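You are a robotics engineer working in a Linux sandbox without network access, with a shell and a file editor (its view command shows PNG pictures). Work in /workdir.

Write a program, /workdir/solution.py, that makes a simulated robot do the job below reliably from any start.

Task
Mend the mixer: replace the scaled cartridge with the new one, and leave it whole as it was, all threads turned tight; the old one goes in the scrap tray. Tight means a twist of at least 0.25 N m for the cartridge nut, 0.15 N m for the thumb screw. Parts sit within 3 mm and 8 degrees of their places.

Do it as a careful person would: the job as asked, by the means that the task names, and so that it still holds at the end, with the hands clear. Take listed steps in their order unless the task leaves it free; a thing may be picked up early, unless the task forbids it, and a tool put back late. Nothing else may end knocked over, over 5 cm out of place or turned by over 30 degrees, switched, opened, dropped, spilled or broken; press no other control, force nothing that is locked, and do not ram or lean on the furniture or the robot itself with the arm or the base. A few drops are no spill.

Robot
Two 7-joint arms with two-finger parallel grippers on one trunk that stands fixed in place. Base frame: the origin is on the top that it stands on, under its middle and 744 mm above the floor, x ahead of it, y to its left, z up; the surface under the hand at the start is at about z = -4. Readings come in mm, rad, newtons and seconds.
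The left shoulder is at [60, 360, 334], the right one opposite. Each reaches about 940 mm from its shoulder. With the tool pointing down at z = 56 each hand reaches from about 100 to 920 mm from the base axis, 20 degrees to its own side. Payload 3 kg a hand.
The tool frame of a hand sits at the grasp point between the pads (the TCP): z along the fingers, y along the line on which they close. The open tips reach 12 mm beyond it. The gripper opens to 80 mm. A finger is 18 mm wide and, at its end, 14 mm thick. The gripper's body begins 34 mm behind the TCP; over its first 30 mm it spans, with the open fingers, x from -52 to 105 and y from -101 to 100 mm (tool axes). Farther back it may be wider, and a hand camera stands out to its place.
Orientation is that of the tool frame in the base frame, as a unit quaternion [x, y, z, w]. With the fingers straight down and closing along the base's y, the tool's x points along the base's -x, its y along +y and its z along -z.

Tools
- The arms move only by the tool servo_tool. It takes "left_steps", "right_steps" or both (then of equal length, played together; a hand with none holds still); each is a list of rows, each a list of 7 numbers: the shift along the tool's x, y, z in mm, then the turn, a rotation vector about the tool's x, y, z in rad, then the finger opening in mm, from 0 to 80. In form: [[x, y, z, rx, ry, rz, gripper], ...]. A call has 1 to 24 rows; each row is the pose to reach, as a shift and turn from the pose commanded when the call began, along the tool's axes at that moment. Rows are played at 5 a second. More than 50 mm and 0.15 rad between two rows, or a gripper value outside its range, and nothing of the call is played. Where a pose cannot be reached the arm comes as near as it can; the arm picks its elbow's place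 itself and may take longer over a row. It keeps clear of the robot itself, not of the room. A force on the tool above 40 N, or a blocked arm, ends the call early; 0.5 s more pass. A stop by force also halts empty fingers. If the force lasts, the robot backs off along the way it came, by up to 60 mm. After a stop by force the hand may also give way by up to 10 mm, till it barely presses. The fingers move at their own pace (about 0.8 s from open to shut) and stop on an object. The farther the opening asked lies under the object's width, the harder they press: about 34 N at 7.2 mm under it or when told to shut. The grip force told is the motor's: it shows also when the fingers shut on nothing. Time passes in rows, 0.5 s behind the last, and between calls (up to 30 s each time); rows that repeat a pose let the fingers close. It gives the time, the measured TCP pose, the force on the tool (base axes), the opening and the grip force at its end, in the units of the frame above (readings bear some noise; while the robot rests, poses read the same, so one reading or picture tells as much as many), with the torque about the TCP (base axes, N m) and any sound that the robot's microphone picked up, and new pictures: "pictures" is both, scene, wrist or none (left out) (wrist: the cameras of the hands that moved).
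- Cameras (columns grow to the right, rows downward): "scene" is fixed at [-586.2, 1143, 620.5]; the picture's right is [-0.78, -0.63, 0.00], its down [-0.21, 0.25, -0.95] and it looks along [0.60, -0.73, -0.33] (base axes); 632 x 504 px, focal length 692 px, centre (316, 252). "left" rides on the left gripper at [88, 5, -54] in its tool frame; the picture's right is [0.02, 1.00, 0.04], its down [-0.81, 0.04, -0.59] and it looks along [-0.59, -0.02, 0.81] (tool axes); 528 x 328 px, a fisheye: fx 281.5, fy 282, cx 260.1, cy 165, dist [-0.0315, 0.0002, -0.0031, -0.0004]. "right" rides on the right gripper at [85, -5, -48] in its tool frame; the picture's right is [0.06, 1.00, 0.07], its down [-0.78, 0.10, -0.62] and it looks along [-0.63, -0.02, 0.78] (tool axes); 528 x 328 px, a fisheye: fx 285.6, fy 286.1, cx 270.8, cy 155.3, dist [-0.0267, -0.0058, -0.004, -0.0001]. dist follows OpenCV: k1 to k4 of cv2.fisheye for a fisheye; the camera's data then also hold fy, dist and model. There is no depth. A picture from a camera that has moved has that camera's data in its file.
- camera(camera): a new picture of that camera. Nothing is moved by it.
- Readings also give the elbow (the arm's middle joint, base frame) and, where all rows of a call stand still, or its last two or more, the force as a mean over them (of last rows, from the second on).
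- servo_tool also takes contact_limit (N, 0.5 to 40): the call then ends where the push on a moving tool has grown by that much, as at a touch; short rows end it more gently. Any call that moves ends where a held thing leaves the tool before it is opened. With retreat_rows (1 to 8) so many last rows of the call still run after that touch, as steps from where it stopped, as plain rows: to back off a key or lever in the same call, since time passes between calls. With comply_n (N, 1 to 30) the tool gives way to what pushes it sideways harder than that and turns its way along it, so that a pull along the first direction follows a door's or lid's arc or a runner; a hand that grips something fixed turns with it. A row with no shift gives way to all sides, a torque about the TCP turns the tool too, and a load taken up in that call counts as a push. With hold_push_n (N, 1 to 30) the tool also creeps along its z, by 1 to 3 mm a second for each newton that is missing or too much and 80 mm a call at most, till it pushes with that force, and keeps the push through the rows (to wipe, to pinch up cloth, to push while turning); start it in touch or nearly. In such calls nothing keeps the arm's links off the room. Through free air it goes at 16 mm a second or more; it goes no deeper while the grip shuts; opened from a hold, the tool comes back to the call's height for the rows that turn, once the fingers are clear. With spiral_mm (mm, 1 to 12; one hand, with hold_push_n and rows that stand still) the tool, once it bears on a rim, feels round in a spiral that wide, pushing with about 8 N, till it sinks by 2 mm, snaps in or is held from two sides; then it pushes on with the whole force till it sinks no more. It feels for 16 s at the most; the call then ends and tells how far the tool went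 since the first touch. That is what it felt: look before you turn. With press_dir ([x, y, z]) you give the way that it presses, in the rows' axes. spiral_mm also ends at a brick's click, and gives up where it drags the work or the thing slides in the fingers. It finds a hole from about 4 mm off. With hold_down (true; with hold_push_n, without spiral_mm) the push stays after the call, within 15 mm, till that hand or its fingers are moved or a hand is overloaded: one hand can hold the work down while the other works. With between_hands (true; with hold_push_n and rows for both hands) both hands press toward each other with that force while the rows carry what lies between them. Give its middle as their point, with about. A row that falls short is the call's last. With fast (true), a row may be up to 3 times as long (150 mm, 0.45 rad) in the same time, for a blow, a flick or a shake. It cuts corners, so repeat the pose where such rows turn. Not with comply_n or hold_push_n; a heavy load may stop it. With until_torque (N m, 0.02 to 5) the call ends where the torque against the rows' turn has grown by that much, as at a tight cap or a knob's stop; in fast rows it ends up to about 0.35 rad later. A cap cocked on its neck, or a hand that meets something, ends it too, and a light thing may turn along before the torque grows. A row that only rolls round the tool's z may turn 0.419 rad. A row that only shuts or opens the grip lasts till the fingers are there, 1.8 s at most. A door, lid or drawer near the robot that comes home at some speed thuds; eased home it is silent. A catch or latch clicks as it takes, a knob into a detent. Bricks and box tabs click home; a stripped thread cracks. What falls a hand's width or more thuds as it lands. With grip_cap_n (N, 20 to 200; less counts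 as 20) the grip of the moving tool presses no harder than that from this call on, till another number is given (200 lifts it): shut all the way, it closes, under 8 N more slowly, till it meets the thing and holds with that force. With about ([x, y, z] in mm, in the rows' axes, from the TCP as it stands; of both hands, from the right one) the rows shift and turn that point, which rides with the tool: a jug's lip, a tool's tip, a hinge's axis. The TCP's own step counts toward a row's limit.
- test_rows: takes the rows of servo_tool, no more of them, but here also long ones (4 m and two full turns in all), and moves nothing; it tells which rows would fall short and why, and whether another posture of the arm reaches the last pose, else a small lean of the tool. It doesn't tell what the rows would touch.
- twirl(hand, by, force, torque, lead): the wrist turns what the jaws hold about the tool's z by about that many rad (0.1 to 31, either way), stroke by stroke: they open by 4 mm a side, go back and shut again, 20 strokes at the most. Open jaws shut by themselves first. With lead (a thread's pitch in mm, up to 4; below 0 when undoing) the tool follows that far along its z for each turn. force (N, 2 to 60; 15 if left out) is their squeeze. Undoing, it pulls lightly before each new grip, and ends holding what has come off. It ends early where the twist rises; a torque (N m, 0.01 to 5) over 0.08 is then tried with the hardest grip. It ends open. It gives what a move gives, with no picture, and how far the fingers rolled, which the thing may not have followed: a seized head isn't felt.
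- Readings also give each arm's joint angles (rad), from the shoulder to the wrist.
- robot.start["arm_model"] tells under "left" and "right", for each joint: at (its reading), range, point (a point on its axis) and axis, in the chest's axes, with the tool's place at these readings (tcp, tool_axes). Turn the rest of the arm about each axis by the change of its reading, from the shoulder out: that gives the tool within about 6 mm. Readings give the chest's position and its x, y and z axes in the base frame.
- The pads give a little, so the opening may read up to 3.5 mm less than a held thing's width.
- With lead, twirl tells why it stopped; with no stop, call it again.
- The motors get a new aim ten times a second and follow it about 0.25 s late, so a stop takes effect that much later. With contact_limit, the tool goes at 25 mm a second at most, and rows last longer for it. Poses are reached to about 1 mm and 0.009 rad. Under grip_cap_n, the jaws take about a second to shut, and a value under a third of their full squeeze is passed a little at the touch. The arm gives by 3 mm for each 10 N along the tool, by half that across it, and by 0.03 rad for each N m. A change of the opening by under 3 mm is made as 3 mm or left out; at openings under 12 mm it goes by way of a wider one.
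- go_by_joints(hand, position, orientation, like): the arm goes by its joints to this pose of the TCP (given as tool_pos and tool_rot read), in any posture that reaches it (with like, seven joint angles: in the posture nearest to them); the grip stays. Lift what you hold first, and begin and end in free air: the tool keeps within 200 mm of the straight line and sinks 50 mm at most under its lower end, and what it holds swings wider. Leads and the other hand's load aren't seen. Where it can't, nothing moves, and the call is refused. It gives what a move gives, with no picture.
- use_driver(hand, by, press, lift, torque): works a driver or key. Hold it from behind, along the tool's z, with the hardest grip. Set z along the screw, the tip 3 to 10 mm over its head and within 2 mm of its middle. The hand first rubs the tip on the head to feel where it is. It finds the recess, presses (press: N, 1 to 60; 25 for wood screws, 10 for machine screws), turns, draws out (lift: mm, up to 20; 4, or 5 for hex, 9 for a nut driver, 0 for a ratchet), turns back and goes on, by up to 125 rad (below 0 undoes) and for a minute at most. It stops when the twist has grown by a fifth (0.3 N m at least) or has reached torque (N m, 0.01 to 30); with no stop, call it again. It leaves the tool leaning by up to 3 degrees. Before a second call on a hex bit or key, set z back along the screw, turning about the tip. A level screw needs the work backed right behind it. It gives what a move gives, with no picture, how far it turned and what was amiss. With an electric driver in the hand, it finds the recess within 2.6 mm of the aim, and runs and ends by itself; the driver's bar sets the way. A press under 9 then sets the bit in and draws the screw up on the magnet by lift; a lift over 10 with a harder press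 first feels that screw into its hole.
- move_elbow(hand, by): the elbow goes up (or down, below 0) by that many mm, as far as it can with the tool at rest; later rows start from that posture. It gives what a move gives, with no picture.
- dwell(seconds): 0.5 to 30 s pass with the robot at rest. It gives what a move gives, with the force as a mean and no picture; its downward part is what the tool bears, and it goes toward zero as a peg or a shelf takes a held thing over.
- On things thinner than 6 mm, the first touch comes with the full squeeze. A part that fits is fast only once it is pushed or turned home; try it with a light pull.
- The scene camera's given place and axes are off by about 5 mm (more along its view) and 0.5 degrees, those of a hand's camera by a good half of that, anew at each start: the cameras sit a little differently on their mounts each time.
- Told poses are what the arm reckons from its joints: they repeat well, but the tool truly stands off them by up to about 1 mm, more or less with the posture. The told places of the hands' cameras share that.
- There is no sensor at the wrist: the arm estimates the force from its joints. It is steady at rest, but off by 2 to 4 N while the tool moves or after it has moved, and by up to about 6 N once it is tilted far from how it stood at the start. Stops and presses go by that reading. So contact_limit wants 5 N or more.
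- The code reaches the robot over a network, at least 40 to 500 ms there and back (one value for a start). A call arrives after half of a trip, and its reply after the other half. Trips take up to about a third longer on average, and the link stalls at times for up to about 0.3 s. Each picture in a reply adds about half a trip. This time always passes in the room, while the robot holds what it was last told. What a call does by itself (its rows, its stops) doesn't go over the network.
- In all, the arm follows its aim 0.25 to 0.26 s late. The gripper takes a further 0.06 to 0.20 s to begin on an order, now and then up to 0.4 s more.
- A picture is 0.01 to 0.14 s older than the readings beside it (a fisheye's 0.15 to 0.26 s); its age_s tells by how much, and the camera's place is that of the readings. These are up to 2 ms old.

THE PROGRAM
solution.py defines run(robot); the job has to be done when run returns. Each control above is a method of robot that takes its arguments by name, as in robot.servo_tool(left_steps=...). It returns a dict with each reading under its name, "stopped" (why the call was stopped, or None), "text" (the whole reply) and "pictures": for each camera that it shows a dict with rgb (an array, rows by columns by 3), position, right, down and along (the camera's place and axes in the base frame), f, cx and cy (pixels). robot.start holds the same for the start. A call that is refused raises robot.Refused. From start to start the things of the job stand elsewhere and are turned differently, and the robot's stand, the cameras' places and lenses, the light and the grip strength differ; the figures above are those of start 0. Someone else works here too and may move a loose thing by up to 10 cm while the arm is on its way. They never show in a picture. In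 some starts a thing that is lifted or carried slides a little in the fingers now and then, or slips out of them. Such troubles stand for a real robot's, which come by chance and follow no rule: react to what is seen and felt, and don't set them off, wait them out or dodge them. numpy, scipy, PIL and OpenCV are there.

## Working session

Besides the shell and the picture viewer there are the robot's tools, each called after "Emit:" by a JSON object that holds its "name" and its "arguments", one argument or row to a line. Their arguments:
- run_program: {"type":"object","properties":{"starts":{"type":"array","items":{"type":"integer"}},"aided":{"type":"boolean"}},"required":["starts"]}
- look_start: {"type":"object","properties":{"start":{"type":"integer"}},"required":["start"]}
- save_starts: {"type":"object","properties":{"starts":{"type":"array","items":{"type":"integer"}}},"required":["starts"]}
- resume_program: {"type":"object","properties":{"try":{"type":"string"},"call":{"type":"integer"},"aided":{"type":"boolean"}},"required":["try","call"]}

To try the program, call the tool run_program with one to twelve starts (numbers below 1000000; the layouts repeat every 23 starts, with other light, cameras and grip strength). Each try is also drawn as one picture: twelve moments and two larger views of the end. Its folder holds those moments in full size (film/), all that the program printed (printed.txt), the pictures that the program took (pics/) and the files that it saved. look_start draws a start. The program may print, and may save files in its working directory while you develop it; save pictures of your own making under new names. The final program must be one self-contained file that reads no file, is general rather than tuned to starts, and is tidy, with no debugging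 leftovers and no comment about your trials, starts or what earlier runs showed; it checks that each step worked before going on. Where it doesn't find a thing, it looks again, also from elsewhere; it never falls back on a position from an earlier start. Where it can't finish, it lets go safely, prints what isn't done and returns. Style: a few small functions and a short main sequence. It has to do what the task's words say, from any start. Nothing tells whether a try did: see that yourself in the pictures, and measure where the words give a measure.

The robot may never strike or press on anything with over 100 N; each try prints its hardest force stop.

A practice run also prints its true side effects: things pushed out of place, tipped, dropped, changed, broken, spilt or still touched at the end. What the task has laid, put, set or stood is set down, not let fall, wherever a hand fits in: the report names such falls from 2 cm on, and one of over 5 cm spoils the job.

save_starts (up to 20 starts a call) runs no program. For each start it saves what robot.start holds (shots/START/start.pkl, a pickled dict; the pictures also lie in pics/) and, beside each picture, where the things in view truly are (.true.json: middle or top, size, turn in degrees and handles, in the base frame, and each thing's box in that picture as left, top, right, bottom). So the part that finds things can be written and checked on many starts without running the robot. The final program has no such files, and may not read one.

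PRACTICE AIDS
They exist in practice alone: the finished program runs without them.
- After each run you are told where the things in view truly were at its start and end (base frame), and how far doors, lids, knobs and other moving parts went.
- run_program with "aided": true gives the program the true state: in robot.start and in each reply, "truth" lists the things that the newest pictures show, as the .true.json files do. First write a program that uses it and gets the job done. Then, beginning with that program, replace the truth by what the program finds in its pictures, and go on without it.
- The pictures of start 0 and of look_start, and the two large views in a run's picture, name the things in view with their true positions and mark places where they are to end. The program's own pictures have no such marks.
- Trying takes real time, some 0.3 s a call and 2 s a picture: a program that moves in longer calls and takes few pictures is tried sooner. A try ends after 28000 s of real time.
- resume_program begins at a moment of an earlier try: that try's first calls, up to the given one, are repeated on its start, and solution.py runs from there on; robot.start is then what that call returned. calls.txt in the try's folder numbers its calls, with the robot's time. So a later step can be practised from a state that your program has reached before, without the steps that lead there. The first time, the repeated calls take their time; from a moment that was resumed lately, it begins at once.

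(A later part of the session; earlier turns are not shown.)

View /workdir/dev/m.png

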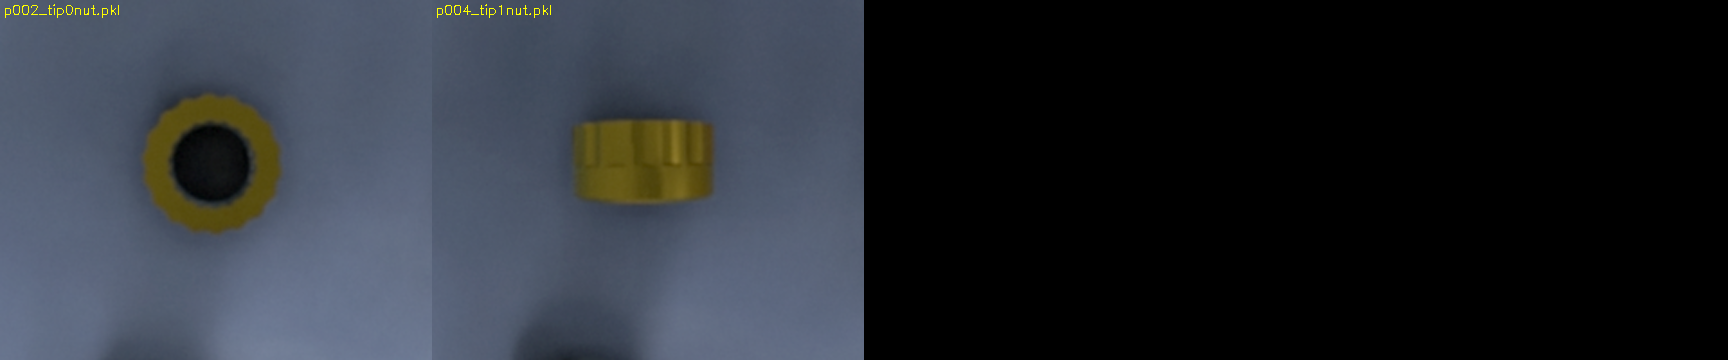

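```bash
cd /workdir && wc -l dev/main.py && sed -n 1,420p dev/main.py
```

```text
805 dev/main.py
"""Mend the mixer: strip it, scrap the scaled cartridge, fit the new one and build it up again.

The right hand does the work. A pose is (x, y, z, yaw, lean): the yaw is about the vertical, the
lean about the line on which the fingers close. Lengths are in mm.
"""
import re
from dataclasses import dataclass, replace

import cv2
import numpy as np
from scipy import ndimage, signal
from scipy.spatial.transform import Rotation

TIP = 12.0                          # from the TCP to the fingertips
SLACK = 16.0                        # by how much the open jaws are wider than a part
HUB = np.array([300.0, 20.0])       # a place before the robot where the hand can turn freely
RIGHT_BASE, LEFT_BASE = np.array([60.0, -360.0]), np.array([60.0, 360.0])
YAWS = np.arange(-0.8, 4.5, 0.2)    # what the wrist can turn through
LEANS = 0, -0.35, 0.45, -0.6, 0.7, -0.85
WORK_YAW = 2.0                      # keeps the hand's body and camera off the left arm
LOOK_LEAN = 0.5                     # brings what is under the camera into its view
SURVEY = [((400, 170, 470), 2.8), ((400, 0, 470), np.pi / 2), ((200, -30, 470), 0.0), ((200, 170, 470), 0.0)]
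SECTIONS = (-20, 20, 101, -34), (65, 105, 30, -34), (-52, 65, 25, -46), (-32, 32, 101, -90), (-52, 105, 45, -150)
BODY = np.array([(x, y, z) for back, front, side, z in SECTIONS
                 for x in np.linspace(back, front, 5) for y in np.linspace(-side, side, 11)])
FINGER = np.array([(x, y, z) for x in (-9, 0, 9) for y, z in ((0, TIP), (14, TIP), (16, -8), (35, -28))])

LIGHT, RED, YELLOW, BLUE = (1 / 3, 1 / 3, 1 / 3), (1, -1, 0), (0.5, 0.5, -1), (-1, 0, 1)


@dataclass(frozen=True)
class Part:
    """A part at the mixer's nominal size; heights are over the table, with the part fitted."""
    name: str
    foot: float
    top: float
    tips: float         # how far down the fingertips reach to grip it
    width: float        # between the fingers
    core: float         # opening at which the fingertips bear on its top
    shape: tuple        # from the foot up: the heights at which its radius changes, with that radius
    tint: tuple         # the colour in which it stands out
    on: tuple           # radii at which it shows that colour from above
    off: tuple          # radii at which it does not
    pitch: float = 0.0
    tight: float = 0.0


CARTRIDGE = (39, 17.5), (65, 11.5), (86, 9)
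SCREW = Part("thumb screw", 141.5, 168.3, 158.3, 21, 0, ((27, 11),), LIGHT, (0, 4, 7), (15,), 0.8, 0.15)
HANDLE = Part("handle", 134.5, 154.5, 136.5, 41, 28, ((20, 21), (34, 11)), LIGHT, (0, 4, 8), (16,))
SHROUD = Part("shroud", 110, 134.3, 116.7, 46.5, 24, ((20, 23), (24, 19)), LIGHT, (14,), (8,))
RING = Part("limiter ring", 121, 130, 122.2, 32, 26, ((9, 16),), RED, (14,), (5, 22))
NUT = Part("cartridge nut", 102, 121, 113, 37, 28, ((19, 18.5),), YELLOW, (15,), (3, 25), 1.5, 0.25)
OLD = Part("scaled cartridge", 63.5, 149.5, 114, 22.5, 0, CARTRIDGE, RED, (10.5,), (20,))
NEW = Part("new cartridge", 63.5, 149.5, 131, 9, 0, CARTRIDGE, BLUE, (10.5,), (3.5, 22))
BARREL = replace(OLD, tips=70.5, width=34.5)     # a cartridge's body, taken as it lies
PARTS = HANDLE, SHROUD, RING, NUT, OLD, NEW
RIM, SPOUT, THREAD_TURNS = 110.0, (55.0, 85.0), 3.6
NECK = 57.0             # from a cartridge's foot to where it is taken when it lies


class Trouble(Exception):
    """A step did not work."""


def wrap(angle, period=2 * np.pi):
    return (angle + period / 2) % period - period / 2


def heading(angle):
    return np.array([np.cos(angle), np.sin(angle)])


def turn(vector):
    return Rotation.from_rotvec(vector).as_matrix()


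def tool_axes(yaw, lean=0.0):
    return turn([0, 0, yaw]) @ np.diag([-1.0, 1.0, -1.0]) @ turn([0, lean, 0])


def raised(pose, by):
    return pose + np.array([0, 0, by, 0, 0])


def backed(pose, height):
    """The pose drawn back up to a height, about along the fingers."""
    along = tool_axes(pose[3], np.clip(pose[4], -0.6, 0.6))[:, 2]
    return pose + np.array([*along * max(height - pose[2], 0) / along[2], 0, 0])


class Hand:
    """Moves the right hand and keeps track of the pose that it was last told."""

    def __init__(self, robot):
        self.robot, self.reply = robot, robot.start
        self.grip = min(80.0, float(self.read("opening")))
        self.held = 0.0         # the width of what it grips
        self.load = None        # the part that it carries
        self.hang = 0.0         # how far that part reaches under the TCP
        self.travel = 235.0     # a height at which the empty hand clears the work
        self.headroom = None    # gives the least height at which it clears the work with its load
        self.resync()
        self.way_in = self.pose

    def read(self, name):
        return np.array(self.reply["right_" + name], float)

    @property
    def pos(self):
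        return self.read("tool_pos")

    @property
    def axes(self):
        return Rotation.from_quat(self.read("tool_rot")).as_matrix()

    def resync(self):
        self.aim, self.aim_axes = self.pos, self.axes
        near = 1.0 - self.read("joint angles")[6]
        yaw = near + wrap(np.arctan2(-self.axes[0, 1], self.axes[1, 1]) - near)
        along = tool_axes(yaw).T @ self.axes[:, 2]
        self.pose = np.array([*self.pos, yaw, np.arctan2(along[0], along[2])])

    def path(self, route, step=45.0):
        poses = [self.pose]
        for goal in route:
            gap = goal - poses[-1]
            count = int(max(np.linalg.norm(gap[:3]) / step, np.linalg.norm(gap[3:]) / 0.125)) + 1
            poses += list(np.linspace(poses[-1], goal, count + 1)[1:])
        return poses[1:]

    def rows(self, poses):
        rows = [np.zeros(7)]
        for pose in poses:
            spin = Rotation.from_matrix(self.aim_axes.T @ tool_axes(*pose[3:])).as_rotvec()
            if np.linalg.norm(spin - rows[-1][3:6]) > np.pi:
                spin *= 1 - 2 * np.pi / np.linalg.norm(spin)
            rows.append([*self.aim_axes.T @ (pose[:3] - self.aim), *spin, self.grip])
        return np.array(rows[1:]).tolist()

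    def play(self, rows, **limits):
        """Play rows; tell whether one of the limits stopped them."""
        self.reply = self.robot.servo_tool(right_steps=rows, **limits)
        why = self.reply["stopped"] or ("a pose is out of reach" if "out of reach" in self.reply["text"] else "")
        if self.read("opening") < self.held - 3:
            why = "the held thing left the tool"
        if why:
            self.resync()
            if not limits or re.search("left the tool|out of reach", why):
                raise Trouble(why)
        else:
            self.aim = self.aim + self.aim_axes @ rows[-1][:3]
            self.aim_axes = self.aim_axes @ turn(rows[-1][3:6])
        return bool(why)

    def move(self, *route, step=45.0, **limits):
        """Go through the poses or until a touch; after a move in free air, the measured pose trims the aim."""
        poses = self.path(route, step)
        while poses:
            now, poses = poses[:24], poses[24:]
            if self.play(self.rows(now), **limits):
                return
            self.pose = now[-1]
            if limits and self.pos[2] > self.pose[2] + 1.5:
                return self.rise(self.pos[2] - self.pose[2])
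        if step > 10:
            slant = Rotation.from_matrix(self.axes @ self.aim_axes.T).as_rotvec()
            self.aim, self.aim_axes = self.aim + 0.3 * (self.pos - self.aim), turn(0.3 * slant) @ self.aim_axes

    def rise(self, by):
        self.move(raised(self.pose, by), step=8)

    def lower(self, pose, force=8.0):
        """Come down on a pose until something bears the hand; tell how far over the pose that is."""
        for _ in range(4):
            before = self.pos[2]
            self.move(raised(pose, -6 - 0.3 * force), step=min(2, 45 / force), contact_limit=force)
            if self.pos[2] < pose[2] + 1.5 or self.pos[2] > before - 1:
                break
        return self.pos[2] - pose[2]

    def roll(self, yaw, pace=0.41, **limits):
        by = self.pose[3] - yaw
        count = min(int(abs(by) / pace) + 1, 24)
        if not self.play([[0, 0, 0, 0, 0, by * (k + 1) / count, self.grip] for k in range(count)], **limits):
            self.pose = np.array([*self.pose[:3], yaw, self.pose[4]])

    def jaws(self, opening, squeeze=200):
        self.grip, self.held = min(float(opening), 80.0), 0.0
        for _ in range(3):
            if not self.play([[0, 0, 0, 0, 0, 0, self.grip]] * 2, grip_cap_n=squeeze):
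                break
        return float(self.read("opening"))

    def reachable(self, poses):
        """How many of the poses the arm reaches one after the other."""
        short = re.search(r"short: row (\d+)", self.robot.test_rows(right_steps=self.rows(poses))["text"])
        return int(short.group(1)) - 1 if short else len(poses)

    def roll_range(self, pose):
        """The lowest and the highest yaw that the hand reaches at a pose and a little over and under it."""
        ends = []
        for way in (-1, 1):
            yaws = WORK_YAW + way * np.linspace(0, 2.2, 16)
            count = min(self.reachable([np.array([*raised(pose, by)[:3], yaw, 0]) for yaw in yaws]) for by in (-4, 9))
            ends.append(yaws[max(count - 2, 0)])
        return ends

    def routes(self, goal):
        """Ways to a pose, the plainest first: high over the work, or with a load as low as there is room."""
        near = np.linalg.norm(goal[:2] - self.pose[:2]) < 8 and abs(goal[4] - self.pose[4]) < 0.05
        height = max(goal[2], self.pose[2]) if near else self.travel
        high, low = ([backed(pose, height - less) for pose in (self.pose, goal)] for less in (0, 22))
        hub = [np.array([*HUB, *pose[2:]]) for pose in high]
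        detours = [[], hub, [raised(self.way_in, high[0][2] - self.way_in[2]), hub[1]]]
        if self.load:
            halfway = np.array([*(self.pose + goal)[:3] / 2, *max(self.pose, goal, key=self.headroom)[3:]])
            return (self.skim([*way, goal]) for way in [[halfway], *detours])
        ways = [high] if near else [*([high[0], *way, high[1]] for way in detours), low]
        return [np.repeat(way, 2, 0) for way in ways]

    def skim(self, way):
        """A route that draws the load gently up and takes it along a way just clear of things."""
        level = self.path([raised(pose, self.pose[2] - pose[2]) for pose in (self.pose, *way)])
        poses = [raised(pose, self.headroom(pose) - pose[2]) for pose in level]
        draw = [raised(self.pose, by) for by in (1, 3, 7, 14, 26, 44) if by < poses[0][2] - self.pose[2] - 6]
        return [*draw, *poses, poses[-1]]

    def plan(self, poses, over, margins):
        """The first pose that is within reach with the widest of the margins, and a route to a point over it."""
        for margin in margins:
            for pose in np.array(poses, float):
                spare = [pose + [*margin * heading(k * np.pi / 2), -6, 0.05 * (-1) ** k, 0] for k in range(4)]
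                for route in self.routes(raised(pose, over)):
                    path = self.path([*route, raised(pose, over)])
                    trial = path[::-(len(path) // 20 + 1)][::-1] + spare
                    missed = len(trial) - self.reachable(trial)
                    if not missed:
                        return pose, route
                    if missed <= len(spare):
                        break
        return None

    def approach(self, poses, over=0.0, margins=(20, 1)):
        """Travel to a point over the first pose that is well within reach; give that pose."""
        if abs(self.read("joint angles")[2]) > 0.6 and not self.held:
            self.reply = self.robot.move_elbow(hand="right", by=200)
        pose, route = self.plan(poses, over, margins) or (None, None)
        if route is None:
            raise Trouble("no way to reach it")
        self.way_in = route[-3]
        self.move(*route, raised(pose, over))
        return pose


def project(picture, points):
    """Fisheye pixels of points in the base frame."""
    ray = (points - picture["position"]) @ np.array([picture[k] for k in ("right", "down", "along")]).T
    aside = np.linalg.norm(ray[..., :2], axis=-1, keepdims=True) + 1e-9
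    angle = np.arctan2(aside, ray[..., 2:])
    angle = angle * np.polyval([*picture["dist"][::-1], 1.0], angle ** 2)
    return ray[..., :2] / aside * angle * [picture["f"], picture["fy"]] + [picture["cx"], picture["cy"]]


def sample(picture, xy, z):
    """Log colours on a grid of places at height z, and where the picture shows them."""
    pixels = project(picture, np.insert(xy, 2, z, -1)).astype(np.float32)
    colour = cv2.remap(picture["log"], pixels, None, cv2.INTER_LINEAR, borderMode=cv2.BORDER_REPLICATE)
    return colour, np.all((pixels > [30, 1]) & (pixels < picture["limits"]), -1)


class Map:
    """A picture laid out on a level square; rows run along x, columns along y."""

    def __init__(self, picture, centre, z, half, step):
        ticks = np.arange(-round(half / step), round(half / step) + 1) * float(step)
        self.step, self.z, self.eye = step, z, picture["position"]
        self.xy = np.stack(np.meshgrid(centre[0] + ticks, centre[1] + ticks, indexing="ij"), -1)
        self.colour, self.shown = sample(picture, self.xy, z)

    def away(self, place):
        return np.hypot(self.xy[:, :1, 0] - place[0], self.xy[:1, :, 1] - place[1])

    def behind(self, place, radius, z):
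        """The cells that a level disc at height z hides."""
        gain = (self.eye[2] - self.z) / (self.eye[2] - z)
        return self.away(self.eye[:2] + gain * (place - self.eye[:2])) < gain * radius

    def circles(self, radii):
        n = int(max(radii) / self.step) + 1
        radius = np.hypot(*np.mgrid[-n:n + 1, -n:n + 1])
        return np.uint8(np.any([abs(radius - r / self.step) <= 0.5 for r in radii], 0))

    def slopes(self, blur):
        smooth = cv2.GaussianBlur(self.colour, (0, 0), blur / self.step)
        return np.dstack(np.gradient(smooth, self.step, axis=(0, 1)))

    def depth(self, mask):
        """Distance of each cell from the nearest one outside the mask."""
        return ndimage.distance_transform_edt(mask) * self.step

    def peak(self, score):
        best = np.argmax(score)
        return float(score.flat[best]), self.xy.reshape(-1, 2)[best]


def best(matches):
    """The place of the match with the highest score."""
    return max(matches, key=lambda match: match[0])[1]


def round_contrast(view, part, scale):
    """By what contrast each place looks like the middle of the part's top."""
    tint = view.colour @ np.float32(part.tint)
    contrast = (cv2.erode(tint, view.circles(np.multiply(part.on, scale)))
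                - cv2.dilate(tint, view.circles(np.multiply(part.off, scale))))
    return contrast * (view.depth(np.pad(view.shown[1:-1, 1:-1], 1)) > max(part.on + part.off))


def middle(picture, place, z, radius):
    """The point near a place about which the edges within the radius are symmetric."""
    view = Map(picture, place, z, radius + 2, 0.25)
    edges = view.slopes(0.5) * np.clip(radius + 1 - view.away(place), 0, 1)[..., None]
    mirrored = -signal.fftconvolve(edges, edges, mode="same", axes=(0, 1)).sum(-1)
    return (place + view.peak(mirrored * (view.away(place) < 8))[1]) / 2


def bar_angle(picture, place, z, length, half_width):
    """The direction of a bar that runs through a place, from its two mirrored edges."""
    along, across = np.meshgrid(np.linspace(*length, 20), np.linspace(*half_width, 12), indexing="ij")

    def edge(angle, side):
        xy = place + along[..., None] * heading(angle) + side * across[..., None] * heading(angle + np.pi / 2)
        colour, shown = sample(picture, xy, z)
        return (np.diff(colour, axis=1) * shown[:, 1:, None]).mean(0)

    return max(np.radians(np.arange(0, 360, 0.5)), key=lambda a: (edge(a, 1) * edge(a, -1)).sum())


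class Bench:
    """Looks for things and keeps what is known of the table."""

    def __init__(self, hand):
        self.hand, hand.headroom = hand, self.headroom
        self.mount_error = np.zeros(3)
        self.mount = hand.axes.T @ (self.picture()["position"] - hand.pos)
        self.table, self.scale, self.lever = -4.0, 1.0, np.pi
        self.axis = self.tray = None
        self.places = {}        # of the parts that are off the mixer

    def level(self, height):
        return self.table + height * self.scale

    def picture(self):
        hand = self.hand
        picture = dict(hand.robot.camera(camera="right")["pictures"]["right"])
        picture["position"] = picture["position"] + hand.axes @ self.mount_error
        picture["log"] = np.log(cv2.GaussianBlur(np.float32(picture["rgb"]), (0, 0), 0.8) + 8)
        fingertips = project(picture, hand.pos + hand.axes @ [12, 0, TIP])[1]
        picture["limits"], picture["hand"] = (picture["rgb"].shape[1] - 30, fingertips), hand.axes
        return picture

    def look(self, point, yaw=None):
        """A picture with the camera at a point, or as little over it as will do."""
        poses = [[*np.add(point, [0, 0, up]) - tool_axes(y, LOOK_LEAN) @ self.mount, y, LOOK_LEAN]
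                 for up in (0, 60, 120) for y in (YAWS[:-5:2] if yaw is None else [yaw])]
        self.hand.approach(self.ranked(poses) if yaw is None else poses, margins=[10])
        self.hand.jaws(80)
        return self.picture()

    def survey(self):
        """Map the bare table, and find the tray and roughly the mixer and the new cartridge."""
        self.pictures = [self.look(*view) for view in SURVEY]
        views = [Map(picture, HUB, self.table, 500, 4) for picture in self.pictures]
        self.floor = floor = views[0]
        clear = np.max([v.depth(v.shown & (abs(v.slopes(3)).max(-1) < 0.012)) for v in views], 0)
        patches = ndimage.label(clear > 40)[0]
        self.bare = floor.depth(patches != np.bincount(patches[(patches > 0) & (floor.away(HUB) < 200)]).argmax()) < 45
        self.colour = np.median(floor.colour[self.bare & floor.shown], 0)
        self.tray = best(map(self.tray_match, self.pictures))
        views = [Map(p, p["position"], self.level(SCREW.top), 300, 1.5) for p in self.pictures]
        self.axis = best(view.peak(round_contrast(view, SCREW, 1.0)) for view in views)
        self.places[NEW] = best(view.peak(score) for view, score in (self.likeness(p, NEW) for p in self.pictures))

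    def likeness(self, picture, part, known=()):
        """A map of the table, and how like a part each place is: in colour, or in shape if the part is grey."""
        view = Map(picture, HUB, self.level(min(part.top - part.foot, 20) + 12 * (part is HANDLE)), 480, 1.5)
        for place, radius, foot, top in known:
            for z in np.linspace(foot, top, 4):
                view.shown &= ~view.behind(place, radius + 8, z)
        if part.tint == LIGHT:
            return view, round_contrast(view, part, self.scale)
        return view, ndimage.gaussian_filter(self.tint(view, part), 6 / view.step)

    def tint(self, view, part):
        return (view.colour @ part.tint - max(self.colour @ part.tint, 0)).clip(0, 1) * view.shown

    def tray_match(self, picture):
        view = Map(picture, HUB, self.table + 15, 450, 3)
        yellow = ndimage.binary_fill_holes(view.shown & ((view.colour - self.colour) @ YELLOW > 0.5))
        return view.peak(ndimage.gaussian_filter(view.depth(yellow), 3))

    def find_tray(self):
        for view in [((*self.tray, 400), None), *SURVEY]:
            size, place = self.tray_match(self.look(*view))
            if size > 36:
                self.tray = place
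                return place
        raise Trouble("the scrap tray is not in sight")

    def find(self, part, place, z):
        """The middle of the top, at height z, of a part that stands near a place, with the picture; or None."""
        for up in (140, 150, 200):
            picture = self.look((*place, z + up))
            view = Map(picture, place, z, 60, 1)
            contrast, seen = view.peak(round_contrast(view, part, self.scale))
            if contrast > 0.15 and np.linalg.norm(seen - place) < 8:
                return middle(picture, seen, z, self.scale * max(part.width / 2 + 3, 17)), picture
            if contrast > 0.05:
                place = seen
```

```bash
cd /workdir && sed -n 420,810p dev/main.py
```

```text
                place = seen
        return None

    def search(self, part):
        """Seek a part all over the table, leaving out the known things and what was like it in the survey."""
        known, matches = self.mixer(PARTS) + self.loose(set(self.places) - {part}), []
        for spot, before in zip(SURVEY, self.pictures):
            view, score = self.likeness(self.look(*spot), part, known)
            if part is not NEW:
                score -= ndimage.maximum_filter(self.likeness(before, part)[1], 7).clip(0)
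            matches.append(view.peak(score))
        if max(score for score, _ in matches) < 0.1:
            raise Trouble("it is not in sight")
        self.places[part] = best(matches)

    def find_lying(self, part):
        """Find the neck of a cartridge that lies on its side; give the direction of its stem."""
        place = self.places[part]
        view = Map(self.look((*place, self.table + 230)), place, self.level(17), 90, 1)
        grid, matches = np.mgrid[-75:76, -75:76].transpose(1, 2, 0) / self.scale, []
        for way in np.radians(np.arange(0, 360, 3)):
            along, across = grid @ heading(way) + NECK, abs(grid @ heading(way + np.pi / 2))
            shape = (along > 0) & (along < 65) & (across < np.where(along < 39, 17, 11.5))
            border = ndimage.binary_dilation(shape, iterations=7) & ~shape & (along < 65)
            score, neck = view.peak(cv2.filter2D(self.tint(view, part), -1, shape / shape.sum() - border / border.sum()))
            matches.append((score, (neck, way)))
        self.places[part], way = best(matches)
        return way

    def lever_angle(self, picture, hub, z):
        return bar_angle(picture, hub, z, np.array([27, 65]) * self.scale, np.array([6, 13]) * self.scale)

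    def drums(self, part, place, foot):
        """A part as upright drums: place, radius, foot, top."""
        drums = [(place, radius, 0, top) for top, radius in part.shape]
        if part is HANDLE:
            drums += [(place + d * heading(self.lever), 11, 11, 20) for d in range(15, 95, 15)]
        return [(at, radius * self.scale, self.level(foot + low), self.level(foot + top)) for at, radius, low, top in drums]

    def mixer(self, parts):
        drums = [(self.axis, 24, self.table, self.level(RIM))]
        drums += [(self.axis + d * heading(self.lever), 14, *map(self.level, SPOUT)) for d in range(30, 125, 15)]
        return drums + [drum for part in parts for drum in self.drums(part, self.axis, part.foot)]

    def loose(self, parts):
        return [drum for part in parts for drum in self.drums(part, self.places[part], 0)]

    def obstacles(self):
        parts, tray = set(PARTS) - {self.hand.load}, (self.tray, 70, self.table, self.table + 28)
        return [tray, *self.mixer(parts - set(self.places)), *self.loose(parts & set(self.places))]

    def headroom(self, pose):
        """The least height of a pose at which the hand and its load pass clear of the known things."""
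        (places, radii, _, tops), hang = map(np.array, zip(*self.obstacles())), self.hand.hang
        load = [[*d * heading(self.lever), -hang] for d in range(0, 80 if self.hand.load is HANDLE else 1, 25)]
        points = np.vstack([BODY @ tool_axes(*pose[3:]).T, load])
        aside = np.linalg.norm(pose[:2] + points[:, None, :2] - places, axis=-1) - radii - 20
        aside[len(BODY):] -= 30
        return max((tops + 14 - points[:, 2:] - 2.5 * aside.clip(0)).max(), self.table + hang + 25)

    def ranked(self, poses, width=0.0):
        """The poses at which the hand has room, wide open or round a part of that width; the best first."""
        (places, radii, _, tops), costs = map(np.array, zip(*self.obstacles())), []
        opening, room = (width * self.scale + SLACK, 2) if width else (80, 15)
        shape = np.vstack([BODY, *((FINGER + [0, opening / 2, 0]) * [1, side, 1] for side in (-1, 1))])
        for pose in np.array(poses, float):
            axes = tool_axes(*pose[3:])
            hand, apart = pose[:3] + shape @ axes.T, np.linalg.norm(places - pose[:2], axis=-1)
            gaps = np.maximum(np.linalg.norm(hand[:, None, :2] - places, axis=-1) - radii, hand[:, 2:] - tops)
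            if width:       # the part itself is not in the way, and the fingers may go into the tray
                gaps[:, apart < 1] = gaps[len(BODY):, apart < radii - 20] = np.inf
            gap = min(gaps.min(), hand[:len(BODY), 2].min() - self.table, 10 + 2 * room)
            cells = np.int32((hand[:, :2] - self.floor.xy[0, 0]) / self.floor.step).clip(0, len(self.bare) - 1)
            clutter = np.mean(~self.bare[tuple(cells.T)] & (hand[:, 2] < 300) & (hand[:, 0] > self.axis[0] + 100))
            wrist = np.linalg.norm(pose[:2] - 250 * axes[:2, 2] - HUB)
            strain = 0.1 * abs(pose[3] - WORK_YAW) + abs(pose[4]) + (wrist + pose[2]) / 300
            costs.append((room + 3) / gap + 8 * clutter + strain if gap > room else np.inf)
        return [poses[k] for k in np.argsort(costs) if costs[k] < np.inf]

    def free_place(self):
        """A place on the bare table with room for the hand, near the mixer."""
        floor = self.floor
        keep_off = [(RIGHT_BASE, 240), (LEFT_BASE, 280), (self.tray, 90), (self.axis, 110)]
        apart = np.min([floor.away(place) - radius for place, radius, *_ in self.obstacles() + keep_off], 0)
        room = np.minimum(floor.depth(self.bare | (floor.away(self.tray) < 130)), 140) + 2 * np.minimum(apart, 80)
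        return floor.peak(room - 0.1 * floor.away(self.axis))[1]


class Job:
    """The steps of the repair. Each can be begun again after trouble."""

    def __init__(self, robot):
        self.hand = Hand(robot)
        self.bench = Bench(self.hand)

    def at_mixer(self, height, yaw=WORK_YAW, lean=0.0):
        """The pose on the mixer's axis with the fingertips at a nominal height."""
        return np.array([*self.bench.axis, self.bench.level(height) + TIP, yaw, lean])

    def seat(self, part):
        """The pose that holds a loose part on the mixer: on the stem's flats, or beside the lever."""
        yaw = {HANDLE: self.bench.lever - 0.5, NEW: self.bench.lever - np.pi / 2}.get(part, WORK_YAW)
        return raised(self.at_mixer(part.tips, yaw), THREAD_TURNS * part.pitch)

    def release(self, by=SLACK):
        self.hand.jaws(self.hand.read("opening") + by)
        self.hand.load = None

    def shut_on(self, width, squeeze=200):
        self.hand.held = self.hand.jaws(0, squeeze)
        if abs(self.hand.held - width * self.bench.scale) > 3:
            raise Trouble("the fingers did not find the part")

    def straddle(self, poses, width):
        """Bring the open fingers down round a part, at the first of the poses that can be reached."""
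        self.hand.jaws(width * self.bench.scale + SLACK)
        pose = self.hand.approach(poses, 35)
        for _ in range(2):
            if self.hand.pos[2] > pose[2] + 2:
                self.hand.move(pose, step=4, contact_limit=10)
        if self.hand.pos[2] > pose[2] + 10:
            raise Trouble("the fingers met something")

    def grip(self, part, poses, hold=None):
        """Take a part at the first of the poses that can be reached, by its own hold or by another."""
        hold = hold or part
        self.straddle(poses, hold.width)
        self.shut_on(hold.width, 28 if part in (SHROUD, RING) else 200)
        self.hand.load, self.hand.hang = part, (hold.tips - hold.foot) * self.bench.scale + TIP

    def set_down(self, part, place=None, yaws=YAWS, lean=None):
        """Stand the carried part at a place, or else at a free one."""
        hand, bench = self.hand, self.bench
        place = bench.free_place() if place is None else place
        poses = [[*place, bench.table + hand.hang, yaw, hand.pose[4] if lean is None else lean]
                 for yaw in ([self.seat(part)[3]] if part is HANDLE else yaws)]
        if not -7 < hand.lower(hand.approach(bench.ranked(poses, part.width), 15)) < 14:
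            raise Trouble("it does not come to rest where it should")
        bench.places[part] = place
        self.release()
        hand.rise(50)

    def touch(self, pose, over):
        """The height of what lies under the shut fingertips, within some way of a pose."""
        self.hand.approach([pose], over)
        self.hand.jaws(0)
        self.hand.lower(raised(pose, -over))
        height = self.hand.pos[2] - TIP
        self.hand.rise(20)
        if height < pose[2] - TIP - over:
            raise Trouble("there is nothing to touch")
        return height

    def feel(self, part, force=8.0):
        """Press on the part's place with the fingertips; tell how far too high it stands."""
        pose = self.hand.approach([self.at_mixer(part.top)], 30)
        self.hand.jaws(part.core * self.bench.scale)
        high = self.hand.lower(pose, force)
        self.hand.move(raised(pose, 30))
        return high

    def see_screw(self):
        sight = self.bench.find(SCREW, self.bench.axis, self.bench.level(SCREW.top))
        if not sight:
            raise Trouble("the mixer is not in sight")
        return sight

    def measure(self, part):
        """Find the mixer by its screw; feel the table, the mixer's size and its axis, and true the camera."""
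        hand, bench = self.hand, self.bench
        bench.survey()
        bench.table = self.touch(np.array([*bench.free_place(), bench.table + TIP, WORK_YAW, 0]), 20)
        bench.axis = self.see_screw()[0]
        bench.scale = (self.touch(self.at_mixer(part.top), 25) - bench.table) / part.top
        hand.travel = bench.level(part.top) + 42
        seen, picture = self.see_screw()
        bench.lever = bench.lever_angle(picture, seen, bench.level(HANDLE.top))
        self.straddle([self.at_mixer(part.tips)], part.width)
        for side in (-1, 1, -1, 1):
            hand.roll(WORK_YAW + side * 0.7)
            hand.move(self.at_mixer(part.tips, hand.pose[3]))
            self.shut_on(part.width)
            across = hand.axes[:2, 1]
            bench.axis = bench.axis + across * ((hand.pos[:2] - bench.axis) @ across)
            self.release()
        hand.roll(WORK_YAW)
        error = picture["hand"].T @ [*bench.axis - seen, 0]
        bench.mount_error += error
        for picture in bench.pictures:
            picture["position"] += picture["hand"] @ error

    def strokes(self, part, way):
        """Grip a threaded part anew for each stroke, out (way 1) or in (-1); give the yaw to turn to."""
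        hand, turns, home = self.hand, 0.0, self.at_mixer(part.tips)
        self.straddle([raised(home, 3)], part.width)
        begin, end = hand.roll_range(home)[::way]
        while turns < 2.5 * THREAD_TURNS and begin != end:
            out = min(turns, THREAD_TURNS) if way > 0 else max(THREAD_TURNS - turns, 0)
            hand.move([*raised(home, out * part.pitch)[:3], hand.pose[3], 0], step=20)
            hand.roll(begin)
            self.shut_on(part.width)
            yield end
            turns += max(abs(hand.pose[3] - begin) / (2 * np.pi), 0.2)
        raise Trouble("the thread does not come to its end")

    def unscrew(self, part):
        """Turn a part out until it follows a light pull, and leave it standing on its thread."""
        hand = self.hand
        for yaw in self.strokes(part, 1):
            hand.roll(yaw)
            before = hand.pos[2]
            hand.rise(4)
            free = hand.pos[2] > before + 2
            hand.rise(-4)
            self.release(12)
            if free:
                return hand.roll(WORK_YAW)

    def tighten(self, part):
        """Turn a part in until the twist that the fingers hold against it shows that it is tight."""
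        hand, firm = self.hand, 0
        for yaw in self.strokes(part, -1):
            hand.rise(-2)
            hand.roll(yaw + 0.25, pace=0.2, until_torque=part.tight + 0.12)
            hand.roll(hand.pose[3] - 0.15, pace=0.03)
            twist = hand.read("wrist_torque")[2]
            self.release(12)
            firm += twist - hand.read("wrist_torque")[2] > 1.15 * part.tight
            if firm == 2:
                break
        hand.roll(WORK_YAW)
        if abs(self.feel(part)) > 2:
            raise Trouble("it is tight short of its place")

    def take_off(self, part):
        """Lift a part off the mixer and stand it on the table."""
        if part not in self.bench.places:
            self.grip(part, [self.seat(part)])
            self.set_down(part)

    def stand_up(self, part):
        """Stand a lying cartridge up by its neck; where that cannot be done, lay it in the open."""
        bench, way = self.bench, self.bench.find_lying(part)

        def grips(width, *ways):
            return bench.ranked([[*bench.places[part], bench.level(19), WORK_YAW + wrap(way + about - WORK_YAW), lean]
                                 for about, lean in ways], width)

        if self.hand.plan(poses := grips(OLD.width, (0, 0.8), (np.pi, -0.42)), 35, [20]):
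            self.grip(part, poses, OLD)
            self.hand.hang = NECK * bench.scale
            return self.set_down(part, lean=self.hand.pose[4] - np.pi / 2 * np.cos(self.hand.pose[3] - way))
        bench.places[part] = bench.places[part] - (NECK - 22) * bench.scale * heading(way)
        self.grip(part, grips(BARREL.width, *((about, lean) for about in (0, np.pi) for lean in LEANS)), BARREL)
        self.set_down(part, yaws=YAWS[np.cos(YAWS + way - self.hand.pose[3]) < -0.85])

    def fetch(self, part, lean=0.0):
        """Find a part on the table and lift it upright; from a cramped place it is first moved into the open."""
        bench = self.bench
        top = bench.level(part.top - part.foot)
        for _ in range(5):
            sight = bench.find(part, bench.places[part], top + 12 * (part is HANDLE))
            if not sight:
                bench.search(part)
                sight = bench.find(part, bench.places[part], top + 12 * (part is HANDLE))
            if not sight and part in (OLD, NEW):
                self.stand_up(part)
                continue
            if sight:
                (place, picture), yaws = sight, YAWS
                bench.places[part] = place
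                if part is HANDLE:
                    yaws = [1.8 + wrap(bench.lever_angle(picture, place, top) - 0.5 - 1.8)]
                if part is NEW:
                    flats = bar_angle(picture, place, top, (-5, 5), np.array([3.3, 6.3]) * bench.scale)
                    yaws = wrap(flats, np.pi) + np.array([0, np.pi])
                poses = [[*place, bench.level(part.tips - part.foot) + TIP, yaw, lean] for yaw in yaws]
                if plan := self.hand.plan(bench.ranked(poses, part.width), 35, [20, 6]):
                    return self.grip(part, plan[:1])
            hold = OLD if part is NEW else part
            z = bench.level(max(hold.tips - hold.foot, 4)) + TIP
            poses = [[*bench.places[part], z, yaw, tilt] for yaw in YAWS for tilt in LEANS]
            self.grip(part, bench.ranked(poses, hold.width), hold)
            self.set_down(part)
        raise Trouble("it cannot be taken up")

    def scrap(self, part):
        """Draw the old cartridge and stand it in the tray, leaning the hand if the tray asks for it."""
        bench = self.bench
        for _ in range(3):
            tray = bench.find_tray()
            if part in bench.places and np.linalg.norm(bench.places[part] - tray) < 10:
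                return
            lean = np.clip((np.linalg.norm(tray - RIGHT_BASE) - 340) / 110, -0.65, 0)
            if part in bench.places:
                self.fetch(part, lean)
            else:
                self.grip(part, bench.ranked([self.at_mixer(part.tips, yaw, lean) for yaw in YAWS], part.width))
            self.set_down(part, tray)
        raise Trouble("it is not in the tray")

    def refit(self, part):
        """Bring a part to the mixer, lower it to its place and press it home."""
        hand, pose = self.hand, self.seat(part)
        if part in self.bench.places:
            self.fetch(part)
            hand.approach([pose], self.bench.level(RIM if part is NEW else NEW.top) + hand.hang + 6 - pose[2])
            push = 22 if part is NEW else 10
            if hand.lower(pose, push) > 13:
                hand.play([[0, 0, 0, 0, 0, 0, 0]] * 2, hold_push_n=10, spiral_mm=4)
                hand.resync()
                if hand.lower(np.array([*hand.pose[:2], *pose[2:]]), push) > 13:
                    raise Trouble("it does not go on")
            self.release()
            del self.bench.places[part]
        if abs(self.press_home(part)) > 3.5:
            raise Trouble("it is not in its place")

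    def press_home(self, part):
        """Press a part down on the mixer and tell how far too high it stays; one that is stuck is taken off."""
        high = self.feel(part, 30 if part in (SHROUD, OLD, NEW) else 8) - THREAD_TURNS * part.pitch
        if high > 3.5:
            perch = min(high, (OLD.top - part.foot) * self.bench.scale)
            hold = OLD if part is NEW else part
            self.grip(part, [raised(self.seat(hold), perch)], hold)
            self.set_down(part)
        return high

    def recover(self, part):
        """After trouble, set down what the hand carries; else let go, and find out where a lost part went."""
        hand, places = self.hand, self.bench.places
        if hand.load and abs(hand.read("opening") - hand.held) < 3:
            return self.set_down(part)
        fell, place = hand.load, hand.pos[:2]
        self.release(25)
        if fell:
            places.pop(part, None)
            if self.press_home(part) < -3:
                places[part] = place
                self.bench.search(part)

    def withdraw(self, part):
        """Put down whatever the hand still holds, and lift it clear."""
        hand = self.hand
        if hand.load:
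            hand.lower(raised(hand.pose, self.bench.table + hand.hang - hand.pose[2]))
            self.bench.places[part] = hand.pos[:2]
        self.release(25)
        hand.move(backed(hand.pose, hand.travel - 22))

    def attempt(self, step, part):
        """Try a step a few times; tell whether it worked."""
        for action in [step, self.recover] * 5:
            try:
                if action == step and self.hand.load:
                    self.withdraw(part)
                action(part)
                if action == step:
                    return True
            except (Trouble, self.hand.robot.Refused) as trouble:
                print(f"{action.__name__} {part.name}: {trouble}")
        return False


def park_left_arm(robot):
    """Fold the left arm, swing it out to its side and stretch it there, which frees the room over the mixer."""
    start = -robot.start["left_joint angles"][0]
    stops = [(a, 380, 511, -0.55, 2.15, 1.54) for a in np.linspace(start, 1.85, int(abs(1.85 - start) / 1.2) + 2)]
    for angle, reach, z, shoulder, elbow, wrist in [*stops, (1.85, 603, 577, 0.25, 1.1, 1.79)]:
        robot.go_by_joints(hand="left", position=[*(LEFT_BASE + reach * heading(angle)).tolist(), z],
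                           orientation=Rotation.from_matrix(tool_axes(angle - 0.5)).as_quat().tolist(),
                           like=[-float(angle), shoulder, 0, elbow, 0, wrist, -0.5])


def run(robot):
    park_left_arm(robot)
    job = Job(robot)
    steps = [(job.measure, SCREW), (job.unscrew, SCREW), (job.take_off, HANDLE), (job.take_off, SHROUD),
             (job.take_off, RING), (job.unscrew, NUT), (job.take_off, NUT), (job.scrap, OLD),
             (job.refit, NEW), (job.refit, NUT), (job.tighten, NUT), (job.refit, RING),
             (job.refit, SHROUD), (job.refit, HANDLE), (job.tighten, SCREW), (job.scrap, OLD)]
    while steps and (job.attempt(*steps[0]) or (steps[0] in steps[1:] and OLD in job.bench.places)):
        steps.pop(0)
    if steps:
        job.attempt(job.withdraw, steps[0][1])
        print("Not done:", ", ".join(f"{step.__name__} {part.name}" for step, part in steps))
```

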